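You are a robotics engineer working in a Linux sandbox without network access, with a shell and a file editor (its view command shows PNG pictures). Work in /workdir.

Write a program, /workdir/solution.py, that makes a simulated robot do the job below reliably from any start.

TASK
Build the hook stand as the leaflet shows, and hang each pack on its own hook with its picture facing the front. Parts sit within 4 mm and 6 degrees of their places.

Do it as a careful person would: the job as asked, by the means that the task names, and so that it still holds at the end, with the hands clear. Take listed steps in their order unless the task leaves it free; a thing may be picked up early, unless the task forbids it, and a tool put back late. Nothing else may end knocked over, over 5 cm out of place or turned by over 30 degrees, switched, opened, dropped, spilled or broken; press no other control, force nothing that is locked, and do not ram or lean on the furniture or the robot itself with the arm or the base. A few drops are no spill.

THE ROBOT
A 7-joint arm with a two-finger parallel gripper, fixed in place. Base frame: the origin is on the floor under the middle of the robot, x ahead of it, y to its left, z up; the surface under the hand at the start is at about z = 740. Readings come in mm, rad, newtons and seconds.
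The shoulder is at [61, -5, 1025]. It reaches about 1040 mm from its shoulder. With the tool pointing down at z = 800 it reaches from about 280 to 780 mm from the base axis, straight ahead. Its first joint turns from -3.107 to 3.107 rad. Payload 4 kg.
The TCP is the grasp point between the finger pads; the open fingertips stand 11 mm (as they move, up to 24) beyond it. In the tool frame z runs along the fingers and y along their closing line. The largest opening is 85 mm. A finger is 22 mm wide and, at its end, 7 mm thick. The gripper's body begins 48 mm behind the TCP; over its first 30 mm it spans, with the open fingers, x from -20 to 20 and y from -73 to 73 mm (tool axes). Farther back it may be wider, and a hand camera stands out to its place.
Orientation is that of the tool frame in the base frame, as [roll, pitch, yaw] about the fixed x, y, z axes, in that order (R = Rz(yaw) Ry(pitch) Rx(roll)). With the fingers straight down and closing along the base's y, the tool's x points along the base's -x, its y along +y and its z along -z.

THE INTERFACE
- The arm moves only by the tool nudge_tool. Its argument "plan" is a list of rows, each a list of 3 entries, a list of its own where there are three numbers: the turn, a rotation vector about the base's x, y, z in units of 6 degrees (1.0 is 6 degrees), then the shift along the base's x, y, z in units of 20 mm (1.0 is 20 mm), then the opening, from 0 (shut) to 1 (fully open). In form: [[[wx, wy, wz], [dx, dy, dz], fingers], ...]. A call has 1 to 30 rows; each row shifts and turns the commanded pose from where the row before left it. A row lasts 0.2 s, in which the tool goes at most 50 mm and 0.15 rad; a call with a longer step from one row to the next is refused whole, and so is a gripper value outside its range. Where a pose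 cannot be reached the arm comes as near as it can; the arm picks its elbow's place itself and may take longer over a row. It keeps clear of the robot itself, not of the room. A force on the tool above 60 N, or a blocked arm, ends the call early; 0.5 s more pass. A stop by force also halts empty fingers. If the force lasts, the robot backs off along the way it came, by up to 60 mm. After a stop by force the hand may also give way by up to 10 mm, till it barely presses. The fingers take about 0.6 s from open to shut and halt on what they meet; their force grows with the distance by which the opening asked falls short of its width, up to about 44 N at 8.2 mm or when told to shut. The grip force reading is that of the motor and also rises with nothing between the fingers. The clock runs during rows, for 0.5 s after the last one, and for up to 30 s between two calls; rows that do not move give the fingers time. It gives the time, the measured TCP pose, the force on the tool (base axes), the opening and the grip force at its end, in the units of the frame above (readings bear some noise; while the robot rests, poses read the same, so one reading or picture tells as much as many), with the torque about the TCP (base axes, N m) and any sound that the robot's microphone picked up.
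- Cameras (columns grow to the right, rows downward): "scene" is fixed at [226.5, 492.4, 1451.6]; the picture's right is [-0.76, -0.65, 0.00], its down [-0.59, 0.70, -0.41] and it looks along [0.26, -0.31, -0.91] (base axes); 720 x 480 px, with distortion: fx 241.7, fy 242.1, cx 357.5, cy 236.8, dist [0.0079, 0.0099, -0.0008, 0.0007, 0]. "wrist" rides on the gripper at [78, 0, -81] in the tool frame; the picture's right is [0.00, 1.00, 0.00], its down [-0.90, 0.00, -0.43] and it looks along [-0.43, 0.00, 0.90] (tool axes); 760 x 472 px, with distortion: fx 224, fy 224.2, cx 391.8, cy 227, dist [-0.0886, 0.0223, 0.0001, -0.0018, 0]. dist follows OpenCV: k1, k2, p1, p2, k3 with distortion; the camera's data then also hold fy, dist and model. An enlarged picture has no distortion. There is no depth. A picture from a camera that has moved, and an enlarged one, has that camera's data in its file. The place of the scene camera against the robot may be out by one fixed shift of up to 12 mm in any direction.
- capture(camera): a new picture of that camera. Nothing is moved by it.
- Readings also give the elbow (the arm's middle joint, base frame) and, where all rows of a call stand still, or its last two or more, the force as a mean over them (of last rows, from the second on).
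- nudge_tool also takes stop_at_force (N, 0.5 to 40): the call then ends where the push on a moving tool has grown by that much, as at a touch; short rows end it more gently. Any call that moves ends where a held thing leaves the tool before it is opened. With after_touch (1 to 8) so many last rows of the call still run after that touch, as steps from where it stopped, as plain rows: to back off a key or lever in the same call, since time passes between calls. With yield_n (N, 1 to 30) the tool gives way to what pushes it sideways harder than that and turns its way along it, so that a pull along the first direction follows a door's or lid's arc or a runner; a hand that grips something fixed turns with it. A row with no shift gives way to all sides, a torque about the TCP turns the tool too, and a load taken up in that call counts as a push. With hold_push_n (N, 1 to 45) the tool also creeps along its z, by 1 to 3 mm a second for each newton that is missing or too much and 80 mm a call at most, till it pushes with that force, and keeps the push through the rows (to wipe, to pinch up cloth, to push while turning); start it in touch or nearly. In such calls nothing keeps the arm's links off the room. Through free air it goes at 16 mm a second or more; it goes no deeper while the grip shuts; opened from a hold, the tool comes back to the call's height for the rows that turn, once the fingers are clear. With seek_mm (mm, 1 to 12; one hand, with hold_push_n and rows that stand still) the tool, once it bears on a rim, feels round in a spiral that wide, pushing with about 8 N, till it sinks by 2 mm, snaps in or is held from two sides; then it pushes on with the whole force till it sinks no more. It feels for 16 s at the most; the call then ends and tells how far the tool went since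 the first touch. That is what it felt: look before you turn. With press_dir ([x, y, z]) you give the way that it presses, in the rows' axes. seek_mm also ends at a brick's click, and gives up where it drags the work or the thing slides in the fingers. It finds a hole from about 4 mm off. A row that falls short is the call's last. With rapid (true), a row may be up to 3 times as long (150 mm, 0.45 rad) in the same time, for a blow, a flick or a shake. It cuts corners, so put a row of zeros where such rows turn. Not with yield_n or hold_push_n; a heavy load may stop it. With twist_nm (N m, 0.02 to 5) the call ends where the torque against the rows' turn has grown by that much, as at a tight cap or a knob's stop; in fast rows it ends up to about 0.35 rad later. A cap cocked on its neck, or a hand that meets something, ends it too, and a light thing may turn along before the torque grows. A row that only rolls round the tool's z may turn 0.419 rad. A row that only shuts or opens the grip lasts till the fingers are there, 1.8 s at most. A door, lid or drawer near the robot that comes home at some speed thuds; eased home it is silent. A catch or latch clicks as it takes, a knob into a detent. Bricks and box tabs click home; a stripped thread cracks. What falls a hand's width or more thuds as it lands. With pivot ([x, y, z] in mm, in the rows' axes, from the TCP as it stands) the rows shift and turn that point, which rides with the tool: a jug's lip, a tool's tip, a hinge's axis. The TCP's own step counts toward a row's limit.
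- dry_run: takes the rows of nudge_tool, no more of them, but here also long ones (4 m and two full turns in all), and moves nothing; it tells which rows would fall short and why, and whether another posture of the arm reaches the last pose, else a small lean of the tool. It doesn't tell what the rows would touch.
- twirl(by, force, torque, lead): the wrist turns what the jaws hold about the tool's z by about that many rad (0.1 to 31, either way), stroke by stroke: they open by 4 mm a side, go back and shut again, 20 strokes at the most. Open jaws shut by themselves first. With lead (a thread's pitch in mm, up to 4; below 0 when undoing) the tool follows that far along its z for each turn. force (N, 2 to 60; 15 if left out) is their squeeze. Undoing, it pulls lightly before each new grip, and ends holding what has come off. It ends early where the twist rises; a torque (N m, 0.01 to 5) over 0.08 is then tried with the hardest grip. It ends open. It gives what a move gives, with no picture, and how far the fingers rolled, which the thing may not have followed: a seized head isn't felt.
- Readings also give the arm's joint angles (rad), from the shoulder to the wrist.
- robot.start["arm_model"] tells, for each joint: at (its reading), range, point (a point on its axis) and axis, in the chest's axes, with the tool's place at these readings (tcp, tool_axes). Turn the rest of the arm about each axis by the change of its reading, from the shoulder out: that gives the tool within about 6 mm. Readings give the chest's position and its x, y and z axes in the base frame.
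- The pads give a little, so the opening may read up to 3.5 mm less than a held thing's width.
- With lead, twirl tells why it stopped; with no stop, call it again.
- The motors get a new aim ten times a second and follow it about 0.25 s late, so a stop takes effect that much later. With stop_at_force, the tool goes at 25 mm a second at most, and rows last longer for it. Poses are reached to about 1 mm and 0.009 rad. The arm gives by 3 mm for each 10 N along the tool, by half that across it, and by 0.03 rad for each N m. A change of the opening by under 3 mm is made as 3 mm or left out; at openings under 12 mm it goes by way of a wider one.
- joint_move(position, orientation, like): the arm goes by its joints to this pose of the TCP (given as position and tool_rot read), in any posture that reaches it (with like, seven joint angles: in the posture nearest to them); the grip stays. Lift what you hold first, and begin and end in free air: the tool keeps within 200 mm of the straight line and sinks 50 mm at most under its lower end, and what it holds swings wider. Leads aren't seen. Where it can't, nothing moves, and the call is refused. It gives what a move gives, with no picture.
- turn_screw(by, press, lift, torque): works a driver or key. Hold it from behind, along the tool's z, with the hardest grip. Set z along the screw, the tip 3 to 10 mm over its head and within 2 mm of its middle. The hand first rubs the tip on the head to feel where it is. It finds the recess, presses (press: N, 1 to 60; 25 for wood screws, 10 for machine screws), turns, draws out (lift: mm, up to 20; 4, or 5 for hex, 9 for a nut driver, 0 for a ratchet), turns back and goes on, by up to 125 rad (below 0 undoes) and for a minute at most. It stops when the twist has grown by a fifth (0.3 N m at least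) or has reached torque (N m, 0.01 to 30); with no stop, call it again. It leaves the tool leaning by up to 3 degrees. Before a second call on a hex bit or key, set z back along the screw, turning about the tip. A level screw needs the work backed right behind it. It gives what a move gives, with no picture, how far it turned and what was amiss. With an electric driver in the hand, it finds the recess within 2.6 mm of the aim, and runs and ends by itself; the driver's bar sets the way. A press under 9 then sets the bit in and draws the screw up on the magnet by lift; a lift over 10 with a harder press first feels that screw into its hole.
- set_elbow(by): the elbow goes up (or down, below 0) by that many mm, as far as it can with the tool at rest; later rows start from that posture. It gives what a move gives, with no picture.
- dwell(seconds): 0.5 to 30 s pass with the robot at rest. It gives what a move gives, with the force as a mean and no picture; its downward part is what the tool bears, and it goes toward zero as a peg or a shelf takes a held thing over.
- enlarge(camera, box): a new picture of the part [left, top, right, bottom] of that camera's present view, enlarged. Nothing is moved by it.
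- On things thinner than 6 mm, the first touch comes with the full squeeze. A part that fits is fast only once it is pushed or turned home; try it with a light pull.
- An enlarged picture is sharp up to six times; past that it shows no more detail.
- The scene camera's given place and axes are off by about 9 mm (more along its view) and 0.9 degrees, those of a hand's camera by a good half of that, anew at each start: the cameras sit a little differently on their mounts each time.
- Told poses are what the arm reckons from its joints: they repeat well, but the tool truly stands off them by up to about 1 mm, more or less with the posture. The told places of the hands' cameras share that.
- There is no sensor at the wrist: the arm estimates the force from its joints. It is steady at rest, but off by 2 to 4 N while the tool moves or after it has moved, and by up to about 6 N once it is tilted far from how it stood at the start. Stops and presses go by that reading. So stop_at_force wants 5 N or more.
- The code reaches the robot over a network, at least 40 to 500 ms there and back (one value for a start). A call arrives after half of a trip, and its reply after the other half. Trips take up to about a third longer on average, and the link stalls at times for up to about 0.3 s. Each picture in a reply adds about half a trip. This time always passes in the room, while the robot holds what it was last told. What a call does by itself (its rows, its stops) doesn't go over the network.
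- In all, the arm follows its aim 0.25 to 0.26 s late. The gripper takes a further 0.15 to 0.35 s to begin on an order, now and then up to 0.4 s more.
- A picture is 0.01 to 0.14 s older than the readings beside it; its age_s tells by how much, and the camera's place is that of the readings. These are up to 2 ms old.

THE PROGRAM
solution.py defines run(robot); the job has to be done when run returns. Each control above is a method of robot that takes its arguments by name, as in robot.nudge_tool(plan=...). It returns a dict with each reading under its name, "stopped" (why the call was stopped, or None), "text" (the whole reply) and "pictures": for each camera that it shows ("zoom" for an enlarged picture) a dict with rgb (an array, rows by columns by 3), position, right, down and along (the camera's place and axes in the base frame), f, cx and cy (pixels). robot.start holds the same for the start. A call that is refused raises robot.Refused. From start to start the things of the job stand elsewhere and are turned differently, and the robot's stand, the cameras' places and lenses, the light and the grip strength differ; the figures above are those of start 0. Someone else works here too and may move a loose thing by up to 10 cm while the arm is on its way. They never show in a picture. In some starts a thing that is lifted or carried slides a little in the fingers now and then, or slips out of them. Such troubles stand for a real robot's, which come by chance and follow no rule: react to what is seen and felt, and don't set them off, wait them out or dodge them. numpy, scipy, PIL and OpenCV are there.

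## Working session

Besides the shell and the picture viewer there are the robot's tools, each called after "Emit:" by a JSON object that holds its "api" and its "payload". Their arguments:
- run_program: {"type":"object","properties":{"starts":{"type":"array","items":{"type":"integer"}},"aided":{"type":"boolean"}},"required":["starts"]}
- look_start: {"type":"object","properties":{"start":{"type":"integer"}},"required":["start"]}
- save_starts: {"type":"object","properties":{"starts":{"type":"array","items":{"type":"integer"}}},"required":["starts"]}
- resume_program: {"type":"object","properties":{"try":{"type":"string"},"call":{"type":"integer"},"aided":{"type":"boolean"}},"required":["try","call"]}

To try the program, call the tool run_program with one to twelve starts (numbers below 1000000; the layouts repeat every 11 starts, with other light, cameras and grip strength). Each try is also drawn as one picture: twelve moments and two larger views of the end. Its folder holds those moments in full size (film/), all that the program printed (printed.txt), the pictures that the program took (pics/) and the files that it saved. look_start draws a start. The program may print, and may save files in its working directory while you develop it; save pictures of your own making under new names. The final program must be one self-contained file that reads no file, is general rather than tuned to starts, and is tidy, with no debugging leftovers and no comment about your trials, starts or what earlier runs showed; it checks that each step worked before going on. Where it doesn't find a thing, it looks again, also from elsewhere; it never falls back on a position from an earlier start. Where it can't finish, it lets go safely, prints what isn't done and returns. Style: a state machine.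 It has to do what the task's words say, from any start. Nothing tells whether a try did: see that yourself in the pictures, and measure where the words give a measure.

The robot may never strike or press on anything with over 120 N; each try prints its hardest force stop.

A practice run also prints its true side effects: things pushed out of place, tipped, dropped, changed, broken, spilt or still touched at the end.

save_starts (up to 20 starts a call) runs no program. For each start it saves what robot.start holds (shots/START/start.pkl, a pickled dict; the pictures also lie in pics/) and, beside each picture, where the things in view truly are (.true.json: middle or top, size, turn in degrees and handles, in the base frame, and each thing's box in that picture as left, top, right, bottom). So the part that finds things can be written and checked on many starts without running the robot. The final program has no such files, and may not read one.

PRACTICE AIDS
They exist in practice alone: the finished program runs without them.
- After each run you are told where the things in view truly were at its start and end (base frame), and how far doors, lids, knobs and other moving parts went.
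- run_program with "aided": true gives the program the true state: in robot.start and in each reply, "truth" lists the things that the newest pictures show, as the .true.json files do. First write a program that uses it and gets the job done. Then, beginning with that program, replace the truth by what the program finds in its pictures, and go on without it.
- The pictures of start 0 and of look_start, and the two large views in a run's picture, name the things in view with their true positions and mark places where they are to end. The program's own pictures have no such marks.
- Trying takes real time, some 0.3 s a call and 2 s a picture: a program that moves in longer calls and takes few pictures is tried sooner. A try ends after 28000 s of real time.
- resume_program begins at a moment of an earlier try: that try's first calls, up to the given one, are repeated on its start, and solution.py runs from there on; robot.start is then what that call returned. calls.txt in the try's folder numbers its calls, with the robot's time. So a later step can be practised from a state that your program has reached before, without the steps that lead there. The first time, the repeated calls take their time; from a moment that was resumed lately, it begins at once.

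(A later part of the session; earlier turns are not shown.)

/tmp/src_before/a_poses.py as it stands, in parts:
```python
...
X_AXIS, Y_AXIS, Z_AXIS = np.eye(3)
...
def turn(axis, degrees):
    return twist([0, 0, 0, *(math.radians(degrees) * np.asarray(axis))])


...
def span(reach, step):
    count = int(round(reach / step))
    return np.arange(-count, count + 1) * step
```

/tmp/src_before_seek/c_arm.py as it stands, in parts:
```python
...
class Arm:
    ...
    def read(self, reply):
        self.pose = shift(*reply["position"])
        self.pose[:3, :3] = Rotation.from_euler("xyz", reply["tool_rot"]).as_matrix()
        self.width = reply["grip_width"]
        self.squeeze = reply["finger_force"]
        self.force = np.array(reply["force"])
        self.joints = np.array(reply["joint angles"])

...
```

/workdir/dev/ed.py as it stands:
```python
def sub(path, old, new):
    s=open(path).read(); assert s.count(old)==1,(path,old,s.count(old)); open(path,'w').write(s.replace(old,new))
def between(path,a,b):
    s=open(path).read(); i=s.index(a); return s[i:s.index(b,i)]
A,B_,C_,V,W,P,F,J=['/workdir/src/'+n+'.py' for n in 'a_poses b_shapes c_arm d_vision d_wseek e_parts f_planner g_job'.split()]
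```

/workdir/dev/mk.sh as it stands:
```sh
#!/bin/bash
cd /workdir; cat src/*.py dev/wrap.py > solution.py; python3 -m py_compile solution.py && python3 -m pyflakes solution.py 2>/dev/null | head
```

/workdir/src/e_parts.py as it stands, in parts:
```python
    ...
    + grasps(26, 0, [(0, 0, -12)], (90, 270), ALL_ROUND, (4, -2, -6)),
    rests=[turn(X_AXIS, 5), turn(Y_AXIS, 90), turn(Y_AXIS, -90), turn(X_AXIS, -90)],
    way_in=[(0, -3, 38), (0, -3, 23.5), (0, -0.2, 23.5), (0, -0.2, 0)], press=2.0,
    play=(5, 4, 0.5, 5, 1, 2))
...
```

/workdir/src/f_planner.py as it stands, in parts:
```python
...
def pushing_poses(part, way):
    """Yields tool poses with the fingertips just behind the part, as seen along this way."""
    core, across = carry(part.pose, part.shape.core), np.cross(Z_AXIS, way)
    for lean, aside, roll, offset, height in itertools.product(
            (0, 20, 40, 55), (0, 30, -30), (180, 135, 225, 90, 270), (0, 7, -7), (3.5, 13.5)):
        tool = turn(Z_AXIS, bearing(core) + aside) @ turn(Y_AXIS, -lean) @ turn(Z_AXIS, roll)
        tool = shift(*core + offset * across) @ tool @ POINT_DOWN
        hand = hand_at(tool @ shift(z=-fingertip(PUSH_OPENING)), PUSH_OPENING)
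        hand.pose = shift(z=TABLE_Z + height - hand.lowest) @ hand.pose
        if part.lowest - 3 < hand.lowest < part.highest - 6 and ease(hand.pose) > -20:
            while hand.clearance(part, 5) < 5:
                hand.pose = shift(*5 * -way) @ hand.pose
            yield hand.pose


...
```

```bash
cd /workdir && sed -n 321,620p src/g_job.py; cat dev/wrap.py
```

```text
            if len(pictures) > 1 and pads.rating > 0.85:
                refine(pads, UPRIGHT, np.repeat([9, 0.03], 3), pictures, [], (0.5, 0.4, 0.3))
                self.camera.place = inverse(pads.pose) @ self.camera.place
                return State.FIND_FOOT
        raise Trouble("cannot make out the fingers")

    def find_foot(self):
        start = bearing(self.arm.pose[:3, 3])
        for offset in (0, 35, 70, 105, -35, -70, -105):
            self.travel(overview(float(np.clip(start + offset, -150, 150))))
            picture = self.camera.wide()
            found = search(self.bench.foot, TopView([picture], white_of([picture])), [])
            if found:
                self.bench.foot.pose, self.direction = found.pose, bearing(found.middle)
                return State.SURVEY
        raise Trouble("the foot is nowhere to be seen")

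    def survey(self):
        """Finds the things that stand free, looking from further places while one is missing."""
        bench, pictures = self.bench, []
        self.arm.opening = self.arm.opening if self.load else FULL_OPENING
        missing = [thing for thing in self.standing_free()
                   if thing.pose is not None or not self.first_view]
        for places in ([(26, 440), (0, 440), (-28, 440)], [(-14, 350), (14, 350), (48, 440)],
                       [(15, 520), (-15, 520), (-50, 440)]):
            for offset, radius in places:
                self.travel(within_reach(overview(self.direction + offset, radius), False))
                pictures.append(self.camera.wide())
            bench.white = white_of(pictures)
            self.view = TopView(pictures, bench.white)
            missing = [thing for thing in missing if not self.find(thing)]
            bench.leaflets = bench.leaflets or search_leaflets(self.view, bench.bodies())
            if not missing:
                break
        for thing in missing:
            if thing in bench.parts:
                thing.lose()
            elif thing.pose is None:
                raise Trouble(f"the {thing.name} is nowhere to be seen")
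        if not self.first_view:
            self.first_view = self.view
            self.first_poses = {part: part.pose for part in bench.parts}
        return State.CHOOSE

    def seek(self):
        """Looks closely for a lost part, in any attitude, wherever the bench has changed."""
        part, bench, best = self.part, self.bench, None
        changes = Changes(self.view, self.first_view, Body(part.shape, self.first_poses[part]))
        known = [other for other in bench.parts if other.pose is not None]
        half = 0.8 * part.shape.radius + 8
        for spot in itertools.islice(changes.spots(part.colour, known, part.shape.radius), 4):
            self.keep_out = [Body(Shape([(-half, half) * 3], spacing=8), shift(*spot))]
            pictures = list(self.close_ups(self.keep_out[0]))
            found = pictures and identify(part, spot, pictures, bench.bodies(), changes)
            if found and (best is None or found.rating > best.rating):
                best = found
                if best.rating > 0.72:
                    break
        self.keep_out = []
        if not best:
            part.tries += 2
            raise Trouble(f"the {part.name} is nowhere to be seen")
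        part.pose, part.fallen = best.pose, True
        if not part.facing_known:
            self.inspect_pack(part)
        bench.settle(part)
        return State.CHOOSE

    def set_foot(self):
        """Draws the foot nearer by its sockets, since the stand would be out of reach."""
        foot, planner = self.bench.foot, self.planner
        self.part = None
        foot.tries += 1
        others, loose = self.bench.bodies(foot), [self.bench.bar, *self.bench.packs]
        goal = planner.foot_goal(others)
        if goal is None:
            return self.clear_way(planner.foot_goal(self.bench.bodies(foot, *loose)), others)
        self.first_view = None
        for _ in SOCKETS:
            self.plan = planner.drag(goal)
            if not self.plan:
                break
            self.hover_over(foot, self.plan)
            self.take(foot)
            self.go([self.plan.spot @ self.plan.grasp.pose], step=5, guard=25)
            self.bench.move(foot, laid_flat(self.arm.pose @ inverse(self.plan.grasp.pose)))
            self.let_go(self.plan.leave)
            self.measure_stand(foot)
        return State.SURVEY

    def clear_way(self, goal, others):
        """Plans to set aside a part that keeps the foot from this goal."""
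        for self.part in self.planner.in_the_way(goal, others) if goal is not None else ():
            plan = self.planner.set_down(self.part, self.view)
            if plan:
                return self.adopt(plan)
        return State.CHOOSE

    def choose(self):
        """Takes the next part in the leaflet's order and plans its move."""
        bench, planner = self.bench, self.planner
        if self.load:
            return self.replan()
        for self.part in bench.parts:
            if self.part.pose is None and self.part.tries < TRIES_PER_PART:
                return State.SEEK
        if (not any(part.holder is bench.foot for part in bench.parts) and bench.foot.tries < 3
                and not planner.reach_test()(bench.foot.pose, 6)):
            return State.SET_FOOT
        for step in bench.steps:
            parts = [part for part in step if not part.home and part.pose is not None
                     and part.tries < TRIES_PER_PART and bench.free_slots(part)]
            # Packs go from the middle, while there is room beside that hook.
            parts.sort(key=lambda part: (part.slot != 1, part.tries, radius_of(part.middle)))
            # What has fallen is fetched before more parts get in the way.
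            for group in ([part for part in parts if part.fallen], parts):
                state = self.plan_for(group)
                if state:
                    return state
        self.part = None
        return State.STRAIGHTEN

    def plan_for(self, parts):
        """Plans the simplest move that gets one of the parts on; None where there is none."""
        planner = self.planner
        for self.part in parts:
            if not self.part.facing_known:
                self.inspect_pack(self.part)
            plan = planner.fitting(self.part)
            if plan:
                return self.adopt(plan)
        for detour, self.part in itertools.product((planner.stopover, planner.set_down), parts):
            plan = detour(self.part, self.view)
            if plan:
                self.part.tries += 1
                return self.adopt(plan)
        for self.part in parts:
            self.plan = not self.part.holder and planner.push(self.part, self.view)
            if self.plan:
                return State.PUSH
        return None

    def replan(self):
        """Plans anew for the part as it now sits in the fingers."""
        part, planner = self.part, self.planner
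        held = self.plan.grasp._replace(pose=inverse(self.load.pose))
        plan = ((self.misses < len(DITHERS) and planner.fitting(part, held))
                or planner.stopover(part, self.view, held)
                or planner.set_down(part, self.view, held))
        if not plan:
            print(f"CHOOSE: there is nowhere to put the {part.name}")
            return State.PARK
        return self.adopt(plan)

    def push(self):
        """Pushes a part that cannot be taken out into the open, where it is sought anew."""
        start, end = self.plan
        self.part.tries += 1
        self.arm.opening = PUSH_OPENING
        self.travel(start @ shift(z=-BACK_OFF), watch=True)
        if self.go([start], step=8, guard=8):
            self.go([end], step=4, guard=6)
            self.go([shift(*4 * unit(start[:3, 3] - end[:3, 3])) @ self.arm.aim], settle=0)
        self.let_go(PUSH_OPENING)
        self.part.lose()
        return State.SURVEY

    def approach(self):
        part = self.part
        picture = self.hover_over(part, self.plan)
        if part.kind is PACK_KIND and self.read_facing(part, picture):
            part.tries += 1
            return State.CHOOSE
        way_out, obstacles = self.bench.way_out(part), self.bench.bodies(part)
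        if finger_room(part, way_out, self.plan.grasp, obstacles)[1] < 0.5:
            part.tries += 1
            return State.CHOOSE
        return State.GRIP

    def grip(self):
        """Takes the part, looks whether it sits in the fingers as meant, and lifts it clear."""
        part = self.part
        self.take(part)
        self.load, self.misses = Body(part.shape, inverse(self.plan.grasp.pose)), 0
        part.pose = self.arm.pose @ self.load.pose
        try:
            self.measure_load(JUST_TAKEN)
        except Trouble:
            self.let_go(self.plan.take)
            raise
        way = [pose @ inverse(self.load.pose) for pose in self.bench.way_out(part)]
        if not self.go(way[-2::-1], step=8, guard=14):
            self.go(way[-1:], step=8, guard=14)
            self.let_go(self.plan.take)
            raise Trouble(f"the {part.name} does not come free")
        part.holder = None
        return State.CARRY

    def carry(self):
        self.travel(self.way_in()[0] @ inverse(self.load.pose), watch=True)
        return State.SET_DOWN if self.plan.slot is None else State.INSERT

    def insert(self):
        """Measures part and place, leads the part in gently and checks that it has arrived."""
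        part, kind, bench = self.part, self.part.kind, self.bench
        slid = self.measure_load()
        if slid > 10:
            self.misses += 1
            return State.CHOOSE
        self.measure_stand(bench.bar if kind is HOOK_KIND else bench.foot)
        way, dither = self.way_in(), shift(*bench.foot.pose[:3, :3] @ DITHERS[self.misses])
        tools = [dither @ pose @ inverse(self.load.pose) for pose in way]
        self.go(tools[:1], step=10)
        self.go([tool for tool in tools[1:-1] for _ in range(3)]
                + [shift(z=-kind.press) @ tools[-1]], step=6, guard=kind.guard, settle=3)
        # The stand hides much of the part now; a hold that has stood a first attempt is trusted.
        if self.has_arrived(way[-1], 0.45 if self.misses and slid < 3 else 0.62):
            return State.RELEASE
        print(f"INSERT: the {part.name} did not go in")
        part.tries += 1
        self.misses += 1
        back = [tool for tool in retreat(tools, self.arm.pose) for _ in range(2)]
        if not self.go(back, step=6, guard=10):
            return State.RELEASE  # it is wedged in its place, and settles once it is free
        return State.INSERT if self.misses < len(DITHERS) else State.CHOOSE

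    def set_down(self):
        """Lowers the part onto the bench; where it cannot be made out, until it touches."""
        try:
            depth = 2
            if self.measure_load() > 10 and self.misses < 2 * len(DITHERS):
                self.misses += 1
                return State.CHOOSE
        except Trouble:
            depth = 15
        above, down = (pose @ inverse(self.load.pose) for pose in self.way_in())
        self.go([above], step=10, settle=0)
        self.go([shift(z=-depth) @ down], step=2.5, guard=6, settle=3)
        return State.RELEASE

    def release(self):
        part = self.part
        part.pose = self.way_in()[-1]
        if self.plan.slot is not None:
            part.slot, part.holder = self.plan.slot, self.bench.foot
        self.let_go(self.plan.leave)
        return State.VERIFY

    def verify(self):
        """Looks whether the part has stayed where it was put."""
        first = self.camera.close_up(self.part.corners, 20)
        self.confirm(self.part, itertools.chain([first], self.close_ups(self.part, 2)))
        return State.CHOOSE

    def straighten(self):
        """Eases the bar back with a finger, for the packs draw the posts forward in their play."""
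        bench = self.bench
        loaded = bench.fitted(PACK_KIND) and bench.bar.tries < TRIES_PER_PART
        plan = loaded and self.planner.straddle()
        if plan:
            bench.bar.tries += 1
            self.arm.opening = plan.take
            self.travel(bench.place(BAR_KIND, 0) @ plan.grasp.pose @ shift(z=-BACK_OFF))
            self.measure_stand(bench.foot)
            seat = bench.place(BAR_KIND, 0) @ plan.grasp.pose
            touch, pushed = (shift(*bench.foot.pose[:3, 1] * (plan.take / 2 - 4 + y)) @ seat
                             for y in (-5, 5.5))
            self.go([seat @ shift(z=-BACK_OFF)], step=15, settle=0)
            if self.go([seat], step=8, guard=10):
                self.go([blend(seat, touch, 0.5), pushed], step=1.5, guard=8)
                self.go([touch], step=0.6, settle=0)
                self.go([seat], step=3, settle=0)
            self.let_go(plan.take)
        return State.REVIEW

    def review(self):
        """Looks once more at each topmost part; while it sits well, so does what bears it."""
        for self.part in self.bench.parts[::-1]:
            if self.part.home and not self.bench.bears_load(self.part):
                self.confirm(self.part, self.close_ups(self.part), slack=1.75)
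        self.part = None
        return State.PARK

    def park(self):
        """Lets go of what is still held, just above the bench, and takes the hand away."""
        if self.load:
            down = shift(z=TABLE_Z - self.part.lowest) @ self.arm.aim
            with contextlib.suppress(Trouble):
                self.go([down], step=4, guard=8)
            self.let_go(self.plan.grasp.width + 16)
        self.travel(overview(bearing(self.arm.pose[:3, 3])))
        return State.DONE


def run(robot):
    Job(robot).run()


# ======================= development wrapper =======================
import pickle, time, traceback, os
np.set_printoptions(precision=1, suppress=True, linewidth=200)
_LOG = open('log.txt', 'w'); _N = [0]; _TRUTH = {}
_print = print
def _log(*a): _print(*a, file=_LOG, flush=True)
def print(*a): _print(*a); _log('PRINT', *a)
class _Spy:
    def __init__(s, r): s.r = r; s.start = r.start; s.Refused = r.Refused; s.n = 0; s.t = 0
    def __getattr__(s, name):
        def call(**k):
            rep = getattr(s.r, name)(**k); s.n += 1
            if rep.get('truth'): _TRUTH['t'] = rep['truth']
            if 'position' in rep and name != 'enlarge':
                s.t = rep['time_s']
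                T = shift(*rep['position']); T[:3, :3] = Rotation.from_euler('xyz', rep['tool_rot']).as_matrix()
                snd = [l for l in rep['text'].split('\n') if 'sound' in l.lower() or 'hear' in l.lower()]
                _log(f"   #{s.n} t{s.t:.0f} {name[:5]} n{len(k.get('plan', []))} g{k.get('stop_at_force')} p{np.array(rep['position'])} F{np.array(rep['force'])} w{rep['grip_width']} f{rep['finger_force']} dq{np.abs(np.array(rep['joint angles']) - posture(T)[0]).max():.2f} e{ease(T):.0f}", rep['stopped'] or '', *snd)
            return rep
        return call
def _overlay(pic, body, others):
    im = pic.rgb[:, :, ::-1].copy()
    for u in [u for o in outlines(body, [pic], others, 3000) for u in o.pixels]: cv2.circle(im, (int(round(u[0] * 8)), int(round(u[1] * 8))), 7, (255, 255, 0), -1, 8, 3)
    return im
_WIDE = [0]; _wide = Camera.wide
def _w(self):
    p = _wide(self); _WIDE[0] = p.focal; return p
Camera.wide = _w
_measure = Job.measure
def _m(self, thing, frame, freedom, picture, *a):
    f = _measure(self, thing, frame, freedom, picture, *a); _N[0] += 1
    d = inverse(thing.pose) @ f.pose
    _log(f" {'w' if abs(picture.focal - _WIDE[0]) < 0.01 else 'm'}{_N[0]} {thing.name} r{f.rating:.2f} v{f.on_view:.0f} f{picture.focal:.0f} d{d[:3, 3]} {np.degrees(rotation_between(np.eye(4), d))} at{f.middle}")
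    tr = None
    if _TRUTH.get('t'):
        key = {'po': 'post', 'cr': 'crossbar', 'fo': 'foot', 'bl': 'bag clip', 'gr': 'jar label', 'pu': 'sachet', 'ho': 'hook block' if 'block' in thing.name else 'loop hook'}[thing.name[:2]]
        c = sorted([t for t in _TRUTH['t'] if key in t['name']], key=lambda t: np.linalg.norm(f.middle - t['centre']))
        if c:
            tr = c[0]; e = f.middle - tr['centre']
            if abs(picture.focal - _WIDE[0]) > 0.01 or np.abs(e).max() > 5: _log(f"      err{e} tilt {math.degrees(math.acos(min(1, abs(f.pose[2, 2])))):.1f}/{tr['tilt']} yaw {heading(f.pose):.0f}/{tr['yaw']:.0f}")
    others = self.bench.bodies(thing)
    if abs(picture.focal - _WIDE[0]) > 0.01 or f.rating < 0.66:
        cv2.imwrite(f'm{_N[0]:03d}.jpg', _overlay(picture, f, others), [1, 85])
    names = {id(v): k for k, v in globals().items() if isinstance(v, Shape)}
    if not hasattr(picture, 'tag'):
        picture.tag = _N[0]; cv2.imwrite(f'p{_N[0]:03d}.jpg', picture.rgb[:, :, ::-1], [1, 97])
    pickle.dump(dict(pic=picture.tag, pose=picture.pose, focal=picture.focal, centre=picture.centre, tool=picture.hand[0].pose, width=self.arm.width, name=thing.name, shape=names[id(thing.shape)], guess=thing.pose, found=f.pose, rating=f.rating, frame=frame, freedom=freedom, white=self.bench.white, truth=tr, others=[(names[id(o.shape)], o.pose) for o in others]), open(f'm{_N[0]:03d}.pkl', 'wb'))
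    return f
Job.measure = _m
_identify = identify
def identify(part, spot, pictures, others, changes):
    f = _identify(part, spot, pictures, others, changes); _N[0] += 1
    key = {'po': 'post', 'cr': 'crossbar', 'bl': 'bag clip', 'gr': 'jar label', 'pu': 'sachet', 'ho': 'loop hook'}[part.name[:2]]
    tr = sorted([t for t in _TRUTH.get('t', []) if key in t['name']], key=lambda t: np.linalg.norm(spot - t['centre']))[:1]
    _log(f' seek{_N[0]} {part.name} spot {spot} n{len(pictures)}', f and f'r{f.rating:.2f} at {f.middle} tilt {math.degrees(math.acos(np.clip(f.pose[2, 2], -1, 1))):.0f}', [(t['centre'], t['tilt']) for t in tr])
    cv2.imwrite(f's{_N[0]:03d}.jpg', np.hstack([cv2.resize(_overlay(p, f, others) if f else p.rgb[:, :, ::-1], (570, 354)) for p in pictures]), [1, 85])
    return f
_front = faces_front
def faces_front(*a):
    v = _front(*a); _log(' facing', a[0].name, v); return v
def _wrap(name):
    fn = getattr(Job, name)
    def w(self):
        t0 = time.process_time()
        _log(name.upper(), self.part.name if self.part else '')
        r = fn(self)
        if name == 'choose' and r in (State.APPROACH, State.CARRY):
            g = self.plan.grasp
            _log(f'  plan {self.part.name} slot {self.plan.slot} lean {math.degrees(math.acos(min(1, abs(g.pose[2, 2])))):.0f} cost {g.cost} w{g.width} open {self.plan.take}/{self.plan.leave}', '' if self.plan.spot is None else f'spot {self.plan.spot[:3, 3]} up {self.plan.spot[2, :3]}')
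        if name == 'park' and _TRUTH.get('t'):
            self.camera.wide()
        if name in ('park', 'survey') and _TRUTH.get('t'):
            _log('   TRUE', [(t['name'][:9], [int(v) for v in t['centre']], int(t['yaw']), t['tilt']) for t in _TRUTH['t'] if any(k in t['name'] for k in ('post', 'bar', 'loop', 'pack', 'foot'))])
        if name == 'calibrate': _log('  place', self.camera.place[:3, 3])
        if name == 'survey':
            _log('  ', [(getattr(b, 'name', 'leaflet'), b.middle.round().tolist(), round(heading(b.pose))) for b in self.bench.bodies() if not getattr(b, 'holder', None)])
            pickle.dump(dict(white=self.view.white, pics=[dict(rgb=cv2.imencode('.jpg', p.rgb, [1, 97])[1], pose=p.pose, focal=p.focal, centre=p.centre, tool=p.hand[0].pose, width=self.arm.width) for p in self.view.pictures], bodies=[(b.name, b.pose, b.holder and b.holder.name, b.slot) for b in (self.bench.foot, self.bench.block, *self.bench.parts)], leaflets=[l.pose for l in self.bench.leaflets], truth=_TRUTH.get('t')), open(f'survey{self.robot.n}.pkl', 'wb'))
        if time.process_time() - t0 > 4: _log(f'  cpu {time.process_time() - t0:.1f}')
        return r
    setattr(Job, name, w)
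for _s in State:
    if _s is not State.DONE: _wrap(_s.name.lower())
def run(robot):
    try: Job(_Spy(robot)).run()
    except Exception: _log(traceback.format_exc()); raise
```

```bash
cd /workdir && cat dev/cover.py dev/a4.py dev/covsum.sh dev/t7.py dev/brief.py; ls runs
```

```text
exec(open('/workdir/dev/t7.py').read().split("if __name__")[0])
from scipy.spatial import ConvexHull
COM={id(POST):(0,0,0),id(BAR):(0,0,12),id(PACK):(0,0,38),id(HOOK):(0,-12,-17)}
def rests(shape):
    H=ConvexHull(shape.points); com=np.array(COM[id(shape)],float); rng=np.random.default_rng(0); out=[]
    for d in unit(rng.normal(size=(150,3))):
        for k in range(400):
            h=(shape.points[H.vertices]-com)@d; w=np.exp((h-h.max())/0.15); p=(w@(shape.points[H.vertices]-com))/w.sum()
            d=unit(d-0.004*unit(p-(p@d)*d)*min(1,np.linalg.norm(p-(p@d)*d))*(6 if k<300 else 0.5))
        out.append(d if shape is HOOK else np.eye(3)[np.abs(d).argmax()]*np.sign(d[np.abs(d).argmax()]))
    return out
RESTS={}
def fallen(part,xy,rng,B):
    if id(part.shape) not in RESTS: RESTS[id(part.shape)]=rests(part.shape)
    for _ in range(200):
        d=RESTS[id(part.shape)][rng.integers(150)]; T=np.eye(4); T[:3,:3]=Rotation.align_vectors([[0,0,-1]],[d])[0].as_matrix()
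        b=Body(part.shape,turn(Z_AXIS,rng.uniform(0,360))@T); at=xy+rng.normal(size=2)*35
        b.pose=shift(*(at-b.middle[:2]),TABLE_Z-b.lowest)@b.pose
        loc=carry(inverse(B.foot.pose),b.middle)
        if abs(loc[0])<120 and abs(loc[1])<45: b.pose=shift(z=10.05)@b.pose
        wood=B.view.look_up(B.view.wood,b.corners)
        if all(b.clearance(o)>=0 for o in B.bodies(part)) and B.view.look_up(B.view.share('wood',TABLE_Z,B.bodies()),b.middle[None])>0.5: return b.pose,d
    return None,None
def samples():
    out=[]
    for s in range(11):
        B=bench_of(s); B.view.wood=B.view.share('wood',TABLE_Z); Pl=Planner(B); rng=np.random.default_rng(s)
        if not Pl.reach_test()(B.foot.pose,6):
            g=Pl.foot_goal(B.bodies(B.foot))
            for k in range(2): B.move(B.foot,Pl.drag(g).spot)
        for step in B.steps:
            for k in range(len(step)):
                parts=sorted([p for p in step if not p.home],key=lambda p:(p.slot!=1,radius_of(p.middle)))
                plan=None
                for part in parts:
                    plan=Pl.fitting(part)
                    if plan: break
                slot=plan.slot if plan else B.free_slots(part)[0]; goal=B.place(part.kind,slot)
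                a,b=part.middle[:2],Body(part.shape,B.way_to(goal,part.kind)[0]).middle[:2]
                for j in range(3):
                    u=np.clip(rng.uniform(-0.25,1.25),0,1); pose,d=fallen(part,a+u*(b-a),rng,B)
                    if pose is not None:
                        out.append(dict(s=s,name=part.name,u=u,down=d,state=[(t.name,pose if t is part else t.pose,None if t is part else t.holder and t.holder.name,t.slot,t.home) for t in B.things]))
                part.pose=goal; part.slot=slot; part.holder=B.foot; part.home=True
    return out
_B={}
def restore(c):
    if c['s'] not in _B: _B[c['s']]=bench_of(c['s'])
    B=_B[c['s']]; N={t.name:t for t in B.things}
    for n,p,h,slot,home in c['state']:
        t=N[n]; t.pose=p; t.holder=N.get(h); t.slot=slot; t.home=home; t.tries=0; t.facing_known=True
    N[c['name']].tries=1
    if not hasattr(B,'first'): B.first=[Body(t.shape,t.pose) for t in bench_of(c['s']).bodies()]
    for p in B.view.pictures:
        if not hasattr(p,'fixed'): p._masks['wood']=np.maximum(p.mask('wood',B.view.white),1-uncovered(p,B.first)); p.fixed=1
    return B,N[c['name']]
def routes(B,part,plan,Pl):
    g=plan.grasp; pose=part.pose@plan.twin; w=Pl.way_in(part,plan.slot,plan.spot)
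    a=route(around(bearing(B.foot.middle),440,1100)@HALF_TURN@POINT_DOWN,pose@g.pose@shift(z=-BACK_OFF),Cargo(plan.take,None),B.bodies())
    b=route(shift(z=16)@pose@g.pose,w[0]@g.pose,Cargo(g.width,Body(part.shape,inverse(g.pose))),B.bodies(part))
    return ('' if a else '!hover')+('' if b else '!carry')
def chain(c):
    B,part=restore(c); Pl=Planner(B); line=[]
    for k in range(6):
        for how,f in (('fit',Pl.fitting),('stop',lambda p:Pl.stopover(p,B.view)),('down',lambda p:Pl.set_down(p,B.view)),('push',lambda p:Pl.push(p,B.view))):
            plan=f(part)
            if plan: break
        if not plan: return line+['NONE']
        if how=='push':
            d=plan.end[:3,3]-plan.start[:3,3]; part.pose=shift(*(d-7*unit(d)))@part.pose; low=Body(part.shape,shift(z=TABLE_Z-part.lowest)@part.pose)
            if low.clearance(B.foot)>0: part.pose=low.pose
            line.append('push'); continue
        line.append(how+routes(B,part,plan,Pl))
        if how=='fit': return line
        part.pose=plan.spot
    return line+['LOOP']
if __name__=='__main__':
    if sys.argv[1]=='make': S=samples(); pickle.dump(S,open('/workdir/dev/cover.pkl','wb')); print(len(S)); sys.exit()
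    S=pickle.load(open('/workdir/dev/cover.pkl','rb')); idx=range(int(sys.argv[1]),len(S),2) if len(sys.argv)==2 else map(int,sys.argv[2:])
    for i in idx:
        c=S[i]; t0=time.time(); r=chain(c); B,part=restore(c)
        print(i,c['s'],c['name'],'>'.join(r),f"r{radius_of(part.middle):.0f}",'down',c['down'].round(1),'foot',carry(inverse(B.foot.pose),part.middle).round(),'near',[(getattr(o,'name','leaf'),round(part.clearance(o))) for o in B.bodies(part) if part.clearance(o)<20],f'{time.time()-t0:.0f}s',flush=True)
exec(open('/workdir/dev/cover.py').read().split("if __name__=='__main__':\n    if sys.argv[1]=='make'")[0])
S=pickle.load(open('/workdir/dev/cover.pkl','rb'))
# attitude graph on an empty bench
for kind,shape in ((HOOK_KIND,HOOK),(BAR_KIND,BAR),(PACK_KIND,PACK)):
    downs=[]
    for c in S:
        B,part=restore(c)
        if part.kind is kind and not any(np.linalg.norm(c['down']-d)<0.15 for d in downs): downs.append(c['down'])
    def lay(R):
        b=Body(shape,R); return shift(z=TABLE_Z-b.lowest)@R
    for d in downs:
        T=np.eye(4); T[:3,:3]=Rotation.align_vectors([[0,0,-1]],[d])[0].as_matrix(); T=lay(T); out=[]
        ok=lambda P,g:(P@g.pose)[2,2]<-0.45 and hand_at(P@g.pose,g.width+8).lowest>TABLE_Z+2
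        G=[g for tw in kind.twins for g in [x._replace(pose=tw@x.pose) for x in kind.grasps+kind.spare_grasps] if ok(T,g) and hand_at(T@g.pose,g.width+8).clearance(Body(shape,T))>0]
        for r in kind.rests: out.append(sum(ok(lay(r),g) for g in G))
        print(d.round(2),sum(np.linalg.norm(c['down']-d)<0.15 for c in S if restore(c)[1].kind is kind),len(G),out)
cat /tmp/cov?.txt | awk '{k=($3=="crossbar")?$3:($4=="pack"?"pack":$3); r=($3=="crossbar")?$4:$5; c[k" "r]++} END{for(i in c) print i,c[i]}' | sort
exec(open('/workdir/dev/lib.py').read())
NAMES={'foot':'stand foot','hook block':'hook block','crossbar':'crossbar','blue pack':'bag clip pack','green pack':'jar label pack','purple pack':'drying sachet pack'}
def bench_of(s):
    L=pickle.load(open(f'runs/008_start{s}/log.pkl','rb'))
    T={t['name']:t for l in L for t in l['truth']}
    B=Bench()
    for th in (B.foot,B.block,B.bar,*B.packs): th.pose=tpose(T[NAMES[th.name]])
    for p,o in zip(B.posts+B.hooks,BLOCK_HOLES+BLOCK_RAIL): p.pose=B.block.pose@o; p.holder=B.block
    B.leaflets=[Body(LEAFLET,tpose(T['leaflet'],(0,-96,0)))]
    m=pickle.load(open(f'runs/008_start{s}/mount.pkl','rb'))
    P=[]
    for l in L[:3]:
        pose=shift(*l['position']); pose[:3,:3]=np.transpose([l['right'],l['down'],l['along']]); P.append(Picture(l,pose@m,[hand_at(l['tool'],l['width'])]))
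    B.view=TopView(P,white_of(P))
    return B
def desc(part,plan,Pl):
    g=plan.grasp; lean=math.degrees(math.acos(min(1,abs(g.pose[2,2]))))*-np.sign(g.pose[2,0])*np.sign(g.pose[2,2])
    w=Pl.way_in(part,plan.slot,plan.spot)
    return f"{part.name[:2]}{plan.slot if plan.slot is not None else '_SPOT'} l{lean:.0f} c{g.cost:.0f} o{plan.take-g.width:.0f}/{plan.leave-g.width:.0f} e{ease(part.pose@plan.twin@g.pose):.0f}/{reach_margin(w,g):.0f}"
def simulate(B):
    Pl=Planner(B); line=''; ok=True
    if not Pl.reach_test()(B.foot.pose,6):
        g=Pl.foot_goal(B.bodies(B.foot))
        if g is None: line+='NOGOAL '
        else:
            line+='DRAG %.0f/%.0f '%gap(g,B.foot.pose)
            for k in range(2):
                pl=Pl.drag(g)
                if pl is None: line+='NODRAG '; break
                B.move(B.foot,pl.spot)
    for step in B.steps:
        for k in range(8):
            parts=sorted([p for p in step if not p.home],key=lambda p:(p.slot!=1,radius_of(p.middle)))
            if not parts: break
            for part in parts:
                plan=Pl.fitting(part)
                if plan: break
            if not plan:
                for part in parts:
                    plan=Pl.stopover(part,B.view)
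                    if plan: break
            if not plan:
                line+=f'| {part.name[:4]} NONE '; ok=False; part.slot=B.free_slots(part)[0]; part.pose=B.place(part.kind,part.slot); part.holder=B.foot; part.home=True; continue
            line+='| '+desc(part,plan,Pl)+' '; g=plan.grasp; part.pose=part.pose@plan.twin; w=Pl.way_in(part,plan.slot,plan.spot)
            if route(B.way_out(part)[0]@g.pose,w[0]@g.pose,Cargo(g.width,Body(part.shape,inverse(g.pose))),B.bodies(part)) is None: line+='NOROUTE '; ok=False
            part.pose=w[-1]; part.holder=None
            if plan.slot is not None: part.slot=plan.slot; part.holder=B.foot; part.home=True
            if route(w[-1]@g.pose@shift(z=-BACK_OFF),around(bearing(B.foot.middle),440,1100)@HALF_TURN@POINT_DOWN,Cargo(plan.leave,None),B.bodies()) is None: line+='NOLEAVE '; ok=False
    return ok,line
if __name__=='__main__':
  for s in range(11):
    t0=time.time(); ok,line=simulate(bench_of(s)); print(s,line,round(time.time()-t0,1),flush=True)
import sys,re,glob,ast,numpy as np,math
def final(line):
    T=ast.literal_eval(line.split('TRUE')[1].strip()); f=[t for t in T if t[0].startswith('stand')]
    if not f: return 'no foot in view'
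    f=f[0]; a=math.radians(f[2]); out=[]
    for t in T:
        if t is f: continue
        d=np.array(t[1][:2])-f[1][:2]; x=d@[math.cos(a),math.sin(a)]; y=d@[-math.sin(a),math.cos(a)]
        out.append(f"{t[0][:2]}({x:.0f},{y:.0f},{t[1][2]-740} y{(t[2]-f[2]+45)%(90 if t[0][:2]=='sq' else 180 if t[0][:2]=='cr' else 360)-45} t{t[3]})")
    return ' '.join(sorted(out))
for run in sys.argv[1:]:
  for d in sorted(glob.glob(f'/workdir/runs/{run}*')):
    try: L=open(d+'/log.txt').read().split('\n')
    except Exception: continue
    print('=====',d.split('/')[-1]); state=''; last=None; plans=[]
    for i,l in enumerate(L):
        if re.match('[A-Z_]+ ',l) and not l.startswith('PRINT'): state=l
        say=False
        if l.startswith('PRINT') or l.startswith(' seek') or l.startswith('Traceback'): say=True
        m=re.match(r' ([mw])\d+ .* r([\d.]+) v\d+ f\d+ d\[(.*?)\] \[(.*?)\]',l)
        if m:
            dd=np.array(m[3].split(),float); rr=np.array(m[4].split(),float)
            say=float(m[2])<0.7 or np.abs(dd).max()>5 or np.abs(rr).max()>5
            if L[i+1].strip().startswith('err'):
                e=np.array(re.search(r'err\[(.*?)\]',L[i+1])[1].split(),float)
                say=say or np.abs(e).max()>2.6
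                l=l.split(' at[')[0]+' '+L[i+1].strip()
        m=re.match(r'   #\d+ .* F\[(.*?)\] w.* dq([\d.]+) e(-?\d+) (.*)',l)
        if m: say=np.abs(np.array(m[1].split(),float)).max()>11 or m[4].strip()!='' or float(m[2])>1.2; l=l.split('; the comm')[0]
        if l.startswith('  plan') and 'slot None' in l: say=True
        if l.startswith('  cpu') and float(l.split()[1])>25: say=True
        if 'TRUE' in l: last=l
        if say: print(f'[{state.strip()}]',re.sub(' +',' ',l)[:200])
    if last: print('END',final(last))
002_start7
003_start7
004_start7
005_start0
007_start1
008_start0
008_start1
008_start10
008_start2
008_start24
008_start3
008_start4
008_start5
008_start6
008_start7
008_start8
008_start9
009_start0
009_start6
010_start0
011_start0
011_start10
011_start5
011_start6
012_start0
012_start1
012_start6
012_start7
013_start1
014_start1
015_start1
016_start0
016_start2
016_start3
016_start4
016_start6
016_start7
017_start11
017_start15
017_start16
017_start21
018_start11
018_start16
018_start2
018_start20
018_start21
018_start29
018_start3
018_start8
019_start10
019_start3
019_start5
019_start7
019_start8
019_start9
020_start5
021_start10
021_start3
021_start7
021_start8
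021_start9
022_start9
```

```bash
cd /workdir && export OMP_NUM_THREADS=1 && cat > /tmp/e.py <<'EOF'
exec(open('/workdir/dev/ed.py').read())
sub(P,"""    rests=[turn(X_AXIS, 5), turn(Y_AXIS, 90), turn(Y_AXIS, -90), turn(X_AXIS, -90)],
""","""    rests=[turn(X_AXIS, 5), turn(Y_AXIS, 90), turn(Y_AXIS, -90), turn(X_AXIS, -39),
           turn(X_AXIS, -90), turn(X_AXIS, -112)],
""")
EOF
python3 /tmp/e.py; bash dev/mk.sh; sed -n 1,30p dev/lib.py; time python3 dev/a4.py
```

```text
import pickle,sys,time,glob
_src=''.join(open(f).read() for f in sorted(glob.glob('/workdir/src/*.py')))
exec(compile(_src,'all','exec'))
np.set_printoptions(precision=2,suppress=True,linewidth=180)
def tpose(t,off=(0,0,0)):
    return shift(t['centre'][0],t['centre'][1],t['foot_top_z'][0])@turn(Z_AXIS,t['yaw'])@shift(*off)
def yaw_of(p): return math.degrees(math.atan2(p[1,0],p[0,0]))
def overlay(pic,bodies,others=()):
    im=pic.rgb[:,:,::-1].copy()
    for b in bodies:
        for u in [u for o in outlines(b,[pic],[x for x in list(bodies)+list(others) if x is not b],4000) for u in o.pixels]: cv2.circle(im,(int(round(u[0]*8)),int(round(u[1]*8))),6,(255,255,0),-1,8,3)
    return im
def sheet(ims,cols,sc,out='a'):
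    ims=[cv2.resize(i,(int(760*sc),int(473*sc)),interpolation=cv2.INTER_AREA) for i in ims]
    while len(ims)%cols: ims.append(ims[0]*0)
    cv2.imwrite(f'/workdir/v/{out}.jpg',np.vstack([np.hstack(ims[i:i+cols]) for i in range(0,len(ims),cols)]),[1,92])

def load_m(run,n):
    d=pickle.load(open(f'/workdir/runs/{run}/m{n:03d}.pkl','rb'))
    pic=Picture.__new__(Picture); pic.rgb=cv2.imread(f'/workdir/runs/{run}/p{d["pic"]:03d}.jpg')[:,:,::-1].copy()
    pic.pose=d['pose']; pic.focal=d['focal']; pic.centre=d['centre']; pic.size=np.array(pic.rgb.shape[1::-1]); pic._tones={}; pic._masks={}
    pic.hand=[hand_at(d['tool'],min(85,d['width']))]
    d['body']=Body(globals()[d['shape']],d['guess']); d['oth']=[Body(globals()[n],p) for n,p in d['others']]; d['picture']=pic
    return d
def remeasure(run,ns,show=True,cols=3,sc=0.62):
    ims=[]
    for n in ns:
        d=load_m(run,n); t0=time.time(); f=locate(d['body'],d['frame'],d['freedom'],[d['picture']],d['oth']); e=inverse(d['guess'])@f.pose
        print(n,d['name'],f'old {d["rating"]:.2f} new {f.rating:.2f} v{f.on_view:.0f}',e[:3,3].round(1),np.degrees(rotation_between(np.eye(4),e)).round(1),f.middle.round(1),f'{time.time()-t0:.2f}s')
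        ims.append(overlay(d['picture'],[f],d['oth']))
[-0.    0.63 -0.78] 8 110 [np.int64(95), np.int64(5), np.int64(5), np.int64(110), np.int64(13), np.int64(9)]
[-0.   -0.34  0.94] 19 43 [np.int64(0), np.int64(0), np.int64(0), np.int64(0), np.int64(0), np.int64(5)]
[ 1.   -0.08  0.  ] 23 83 [np.int64(21), np.int64(83), np.int64(0), np.int64(5), np.int64(0), np.int64(0)]
[ 0.    1.   -0.01] 6 26 [np.int64(2), np.int64(0), np.int64(0), np.int64(13), np.int64(26), np.int64(22)]
[-0.   -0.11 -0.99] 17 225 [np.int64(224), np.int64(24), np.int64(24), np.int64(94), np.int64(2), np.int64(0)]
[-1.   -0.08  0.  ] 26 83 [np.int64(21), np.int64(0), np.int64(83), np.int64(5), np.int64(0), np.int64(0)]
[-0. -1. -0.] 9 108 [np.int64(0), np.int64(30), np.int64(108), np.int64(0)]
[0. 1. 0.] 14 108 [np.int64(0), np.int64(30), np.int64(0), np.int64(0)]
[0. 0. 1.] 6 76 [np.int64(0), np.int64(20), np.int64(0), np.int64(76)]
[-0. -0. -1.] 3 172 [np.int64(172), np.int64(32), np.int64(0), np.int64(0)]
[-1. -0. -0.] 1 136 [np.int64(32), np.int64(0), np.int64(30), np.int64(20)]
[-1. -0. -0.] 22 64 [np.int64(18), np.int64(0), np.int64(0), np.int64(0), np.int64(64)]
[-0. -1. -0.] 27 80 [np.int64(22), np.int64(0), np.int64(80), np.int64(0), np.int64(0)]
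[0. 1. 0.] 30 80 [np.int64(22), np.int64(80), np.int64(0), np.int64(0), np.int64(0)]
[-0. -0. -1.] 9 196 [np.int64(196), np.int64(22), np.int64(22), np.int64(18), np.int64(18)]
[1. 0. 0.] 11 64 [np.int64(18), np.int64(0), np.int64(0), np.int64(64), np.int64(0)]
real	0m5.879s
user	0m5.554s
sys	0m0.322s
```

```bash
cd /workdir && export OMP_NUM_THREADS=1 && cat > /tmp/e.py <<'EOF'
exec(open('/workdir/dev/ed.py').read())
sub(F,"(0, 20, 40, 55), (0, 30, -30), (180, 135, 225, 90, 270), (0, 7, -7), (3.5, 13.5)):","(0, 20, 40, 55), span(60, 30), (180, 135, 225, 90, 270), (0, 7, -7), (3.5, 13.5)):")
EOF
python3 /tmp/e.py; (timeout 550 python3 dev/cover.py 0 10 12 43 44 65 66 69 90 115 5 94 19 111 > /tmp/c0.txt &  timeout 550 python3 dev/cover.py 0 26 42 47 78 92 96 97 102 104 117 > /tmp/c1.txt; wait); cut -c1-200 /tmp/c0.txt /tmp/c1.txt
```

```text
10 0 hook 3 push>NONE r561 down [-0.  -0.3  0.9] foot [-114.   -5.   17.] near [('foot', 0)] 36s
12 0 hook 2 push>NONE r454 down [ 0.  -0.3  0.9] foot [158. -44.   7.] near [('foot', 17), ('hook block', 9)] 16s
43 1 hook 1 push>down>stop>fit r631 down [-0.  -0.3  0.9] foot [191. -11.   7.] near [] 36s
44 1 hook 1 push>NONE r618 down [ 0.  -0.3  0.9] foot [-2.  1. 17.] near [('foot', 0)] 15s
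65 2 hook 3 push>NONE r550 down [ 0.  -0.3  0.9] foot [156. -55.   7.] near [('foot', 18)] 19s
66 2 hook 2 push>down>stop>fit r590 down [ 0.  -0.3  0.9] foot [192. -21.   7.] near [('hook block', 4)] 21s
69 2 hook 1 push>NONE r579 down [ 0.  -0.3  0.9] foot [ 70. -17.  17.] near [('foot', 0)] 17s
90 3 hook 3 push>down>stop>fit r476 down [ 0.  -0.3  0.9] foot [-128.  182.    7.] near [('hook block', 17)] 32s
115 4 crossbar down>down>down>down>down>down>LOOP r639 down [-0. -1. -0.] foot [  66. -197.   12.] near [] 20s
5 0 post 2 NONE r543 down [-1. -0. -0.] foot [87. 41. 18.] near [('foot', 0)] 4s
94 3 hook 2 NONE r507 down [ 1.  -0.1  0. ] foot [-53. 130.  11.] near [] 5s
19 0 green pack NONE r599 down [-0. -1. -0.] foot [-8. 79. 11.] near [('foot', 0)] 82s
111 4 post 2 NONE r603 down [-0. -1. -0.] foot [ -9. 100.   8.] near [('foot', 16), ('hook block', 4), ('hook 1', 7), ('hook 2', 11), ('hook 3', 18)] 41s
26 0 purple pack push>NONE r547 down [-0. -1. -0.] foot [17. 32. 21.] near [('foot', 0), ('green pack', 14)] 194s
42 1 hook 1 push>NONE r617 down [ 1.  -0.1  0. ] foot [81. -4. 21.] near [('foot', 0)] 191s
47 1 green pack push>NONE r660 down [-1. -0. -0.] foot [12. 43. 33.] near [('foot', 0)] 119s
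```

```bash
cd /workdir && grep -l "left the fingers" runs/*/log.txt | while read f; do echo "== $f"; grep -n -B3 "left the fingers" $f | cut -c1-170; grep -n -A14 "left the fingers" $f | grep TRUE | head -1 | cut -c1-100; grep " seek" $f | cut -c1-200; done 2>&1 | head -120; cat dev/drops.py | head -40
```

```text
== runs/013_start1/log.txt
136- m31 crossbar r0.89 v608 f221 d[ 0.4  0.3 -0.4] [-0.  -0.1  0.2] at[275.3 405.4 753. ]
137-      err[ 0.3 -0.6  0. ] tilt 0.1/0 yaw 150/-30
138-   #94 t260 nudge n5 g14 p[275.9 405.8 788.6] F[-1.   0.5 -0.8] w0.0 f17.2 dq0.07 e40 stopped in row 5: the held thing left the tool; the commanded pose is now the me
139:PRINT GRIP: the crossbar left the fingers
144-   TRUE [('stand foo', [404, 513, 761], -34, 0), ('square po', [518, 476, 827], -34, 0), ('squar
== runs/016_start3/log.txt
237-   #151 t348 nudge n8 g14 p[602.6 251.8 833.9] F[-1.1  0.3 -2.2] w13.9 f22.2 dq0.23 e93 
238-CARRY hook 1
239-   #152 t350 nudge n20 gNone p[602.9 251.  958.7] F[-1.   0.3  0.5] w0.0 f17.4 dq0.26 e64 stopped in row 6: the held thing left the tool; the commanded pose is now th
240:PRINT CARRY: the hook 1 left the fingers
254-   TRUE [('stand foo', [451, 500, 761], 145, 0), ('square po', [337, 537, 827], -125, 0), ('squa
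== runs/021_start10/log.txt
31-   #25 t64 nudge n8 g14 p[516.5 281.6 930.9] F[-0.8  1.6 -1.6] w14.8 f36.9 dq0.34 e92 
32-CARRY post 1
33-   #26 t70 nudge n30 gNone p[ 353.6  530.7 1081. ] F[-0.1  1.6  1.1] w0.0 f29.7 dq0.51 e18 stopped in row 24: the held thing left the tool; the commanded pose is now t
34:PRINT CARRY: the post 1 has left the fingers
--
495-  plan blue pack slot 0 lean 5 cost 15.0 w46 open 0/68 
496-CARRY blue pack
497-   #286 t763 nudge n21 gNone p[ 371.8  383.6 1176.7] F[0.2 0.7 1.8] w42.8 f0.0 dq0.12 e37 stopped in row 8: the held thing left the tool; the commanded pose is now th
498:PRINT CARRY: the blue pack has left the fingers
39-   TRUE [('stand foo', [324, 491, 761], -42, 0), ('square po', [550, 316, 823], -44, 0), ('square
 seek4 post 1 spot [330.2 587.7 748. ] n3 r0.79 at [329.5 591.5 747.9] tilt 90 [([330.0, 591.0, 747.0], 90)]
 seek124 blue pack spot [482.8 347.2 775. ] n3 r0.84 at [466.7 354.  760.9] tilt 79 [([466.0, 354.0, 761.0], 79)]
== runs/021_start8/log.txt
261-   #155 t351 nudge n5 g14 p[102.  687.8 837.8] F[0.4 0.1 0.9] w45.6 f4.7 dq0.85 e27 
262-CARRY purple pack
263-   #156 t353 nudge n30 gNone p[101.  679.  951.2] F[-0.5 -0.6  0.5] w43.1 f0.0 dq0.84 e7 stopped in row 5: the held thing left the tool; the commanded pose is now the
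264:PRINT CARRY: the purple pack has left the fingers
269-   TRUE [('stand foo', [297, 571, 761], 138, 0), ('square po', [188, 621, 827], 48, 0), ('square
 seek61 purple pack spot [101.8 682.2 800. ] n3 None [([102.0, 686.0, 792.0], 0)]
 seek62 purple pack spot [101.7 683.2 800. ] n3 None [([102.0, 686.0, 792.0], 0)]
 seek63 purple pack spot [102.  683.1 800. ] n3 None [([102.0, 686.0, 792.0], 0)]
 seek64 purple pack spot [101.9 683.7 800. ] n3 None [([102.0, 686.0, 792.0], 0)]
== runs/021_start9/log.txt
144-   #95 t229 nudge n8 g14 p[549.6 492.5 929.1] F[ 0.   0.1 -2. ] w14.8 f42.2 dq0.12 e31 
145-CARRY post 2
146-   #96 t232 nudge n18 gNone p[ 429.5  579.2 1077.6] F[-0.5  1.7  0. ] w0.0 f34.8 dq0.21 e8 stopped in row 11: the held thing left the tool; the commanded pose is now 
147:PRINT CARRY: the post 2 has left the fingers
--
183-   #124 t324 nudge n30 gNone p[ 430.7  583.  1073.3] F[ 0.7 -0.9 -2. ] w14.8 f42.5 dq0.24 e37 
184-   #125 t330 nudge n30 gNone p[ 358.9  646.8 1074.2] F[-0.2 -0.6 -0.7] w14.8 f43.0 dq0.06 e19 
185-   #126 t333 nudge n29 gNone p[ 331.6  666.2 1074.4] F[-0.3  0.5 -1.2] w0.0 f34.5 dq0.14 e12 stopped in row 11: the held thing left the tool; the commanded pose is no
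186:PRINT CARRY: the post 2 has left the fingers
154-   TRUE [('stand foo', [349, 614, 761], -45, 0), ('square po', [479, 531, 815], -11, 0), ('squar
 seek30 post 2 spot [478.6 530.7 800. ] n3 r0.90 at [478.  530.6 814.2] tilt 0 [([479.0, 531.0, 815.0], 0)]
 seek34 post 2 spot [400.7 659.2 748. ] n3 r0.83 at [415.3 649.7 746.4] tilt 90 [([416.0, 650.0, 747.0], 90)]
== runs/022_start9/log.txt
146-   #93 t217 nudge n5 g14 p[282.8 469.4 791.8] F[ 0.  -0.8 -3.2] w8.1 f42.7 dq0.53 e83 
147-CARRY crossbar
148-   #94 t221 nudge n30 gNone p[304.9 511.8 990.5] F[-1.1 -1.1  0.5] w0.0 f34.2 dq0.45 e30 stopped in row 20: the held thing left the tool; the commanded pose is now th
149:PRINT CARRY: the crossbar has left the fingers
156-   TRUE [('stand foo', [359, 574, 761], -44, 0), ('square po', [301, 680, 827], -44, 0), ('squar
 seek37 crossbar spot [318.3 528.  775. ] n3 r0.89 at [317.4 499.  761.2] tilt 5 [([318.0, 499.0, 761.0], 5)]

# ======================= drop data collection (practice only) =======================
def _pack(p, width): return dict(rgb=cv2.imencode('.jpg', p.rgb, [1, 97])[1], pose=p.pose, focal=p.focal, centre=p.centre, tool=p.hand.pose, width=width)
def run(robot):
    job = Job(_Spy(robot)); B = job.bench
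    job.find_foot(); job.calibrate(); job.survey()
    rng = np.random.default_rng(int(abs(B.foot.pose[0, 3]) * 1000))
    middle = bearing(B.foot.middle); names = {id(v): k for k, v in globals().items() if isinstance(v, Shape)}
    def shots():
        out = []; job.arm.opening = FULL_OPENING; seen = []
        for offset in (26, 0, -28):
            job.travel(overview(middle + offset)); out.append(_pack(job.camera.wide(), 85)); seen += [t for t in _TRUTH['t'] if t not in seen]
        return out, seen
    before, truth0 = shots(); first = before; bodies0 = [(names[id(b.shape)], b.pose) for b in B.bodies()]
    order = [B.posts[0], B.hooks[2], B.bar, B.hooks[1], B.packs[1], B.posts[1], B.packs[0], B.hooks[0], B.packs[2]]
    for i, part in enumerate(order):
        try:
            job.part = part
            old = [(names[id(b.shape)], b.pose) for b in B.bodies()]
            slot = part.slot if part.slot is not None else int(rng.integers(2 if part.kind is POST_KIND else 3))
            plan = None
            for part.pose in (part.pose, part.pose @ HALF_TURN)[:1 + (part.kind is PACK_KIND)]:
                plan = job.planner.choose(part, [(slot, None)])
                if plan: break
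            if not plan: _print('no plan', part.name); continue
            job.adopt(plan); job.hover_over(part, plan); job.grip()
            up, across, down = job.paths_to(job.way_in()[0] @ inverse(job.load.pose))
            path = up[1:] + across[1:] + down[1:]
            k = max(1, int(len(path) * rng.uniform(0.05, 0.85)))
            job.arm.move(path[:k][:-1] or path[:1], settle=0); job.arm.opening = plan.grasp.width + 14
            job.arm.move(path[k - 1:k + 2], settle=4)
            at = job.arm.pose @ job.load.pose
            job.load = None; part.pose = part.holder = None
            now, truth = shots()
            key = {'po': 'post', 'cr': 'crossbar', 'bl': 'bag clip', 'gr': 'jar label', 'pu': 'sachet', 'ho': 'loop hook'}[part.name[:2]]
            new = sorted([t for t in truth if key in t['name']], key=lambda t: -min([np.linalg.norm(np.subtract(t['centre'], o['centre'])) for o in truth0 if o['name'] == t['name']] or [0]))
            t = new[0] if new else None
            _print(part.name, 'from', carry(at, part.shape.middle).round(), 'to', t and (t['centre'], t['tilt'], t['foot_top_z']))
            close = []
            if t and t['centre'][2] > 700:
```

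Emit:
{"api": "run_program", "payload": {"starts": [0], "aided": true}}

```text
start 0: the program ran to its end; ended at 562 s after 224 calls; force stops 0; side effects: none; picture: runs/023_start0/film.png
truly, at the start (base frame, mm): stand foot middle [270.0, 477.0, 761.0], turned -41.0 degrees; square post middle [457.0, 374.0, 823.0], turned -27.0 degrees; square post middle [435.0, 331.0, 823.0], turned -27.0 degrees; crossbar middle [169.0, 376.0, 752.0], turned -66.0 degrees; loop hook middle [399.0, 291.0, 771.0], turned -117.0 degrees; bag clip pack middle [57.0, 543.0, 792.0], turned -35.0 degrees; loop hook middle [373.0, 239.0, 771.0], turned -117.0 degrees; jar label pack middle [194.0, 655.0, 792.0], turned -50.0 degrees; loop hook middle [347.0, 188.0, 771.0], turned -117.0 degrees; drying sachet pack middle [68.0, 605.0, 792.0], turned -51.0 degrees; hook block middle [406.0, 274.0, 762.0], turned -117.0 degrees; sale flash middle [599.0, 146.0, 783.0], turned -45.0 degrees; top rail middle [567.0, 58.0, 751.0], turned -45.0 degrees; sign frame middle [680.0, 171.0, 799.0], turned -45.0 degrees; fitting block middle [652.0, 143.0, 749.0], turned -45.0 degrees; sign stem middle [670.0, 76.0, 781.0], turned 135.0 degrees
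truly, at the end (base frame, mm): stand foot middle [270.0, 477.0, 761.0], turned -41.0 degrees; square post middle [380.0, 428.0, 827.0], turned 49.0 degrees; square post middle [206.0, 578.0, 827.0], turned 49.0 degrees; crossbar middle [292.0, 503.0, 895.0], turned 139.0 degrees; loop hook middle [218.0, 526.0, 887.0], turned -41.0 degrees; bag clip pack middle [216.0, 526.0, 836.0], turned -41.0 degrees; loop hook middle [327.0, 432.0, 887.0], turned -41.0 degrees; jar label pack middle [272.0, 480.0, 836.0], turned -41.0 degrees; loop hook middle [272.0, 480.0, 887.0], turned -41.0 degrees; drying sachet pack middle [326.0, 433.0, 836.0], turned -41.0 degrees
truly, parts that move: yellow mailer right inner wall turns from 90 (shut) to 0 (open) degrees: 0 at the start, 0 to 0 on the way, 0 at the end
The stand is complete.
```

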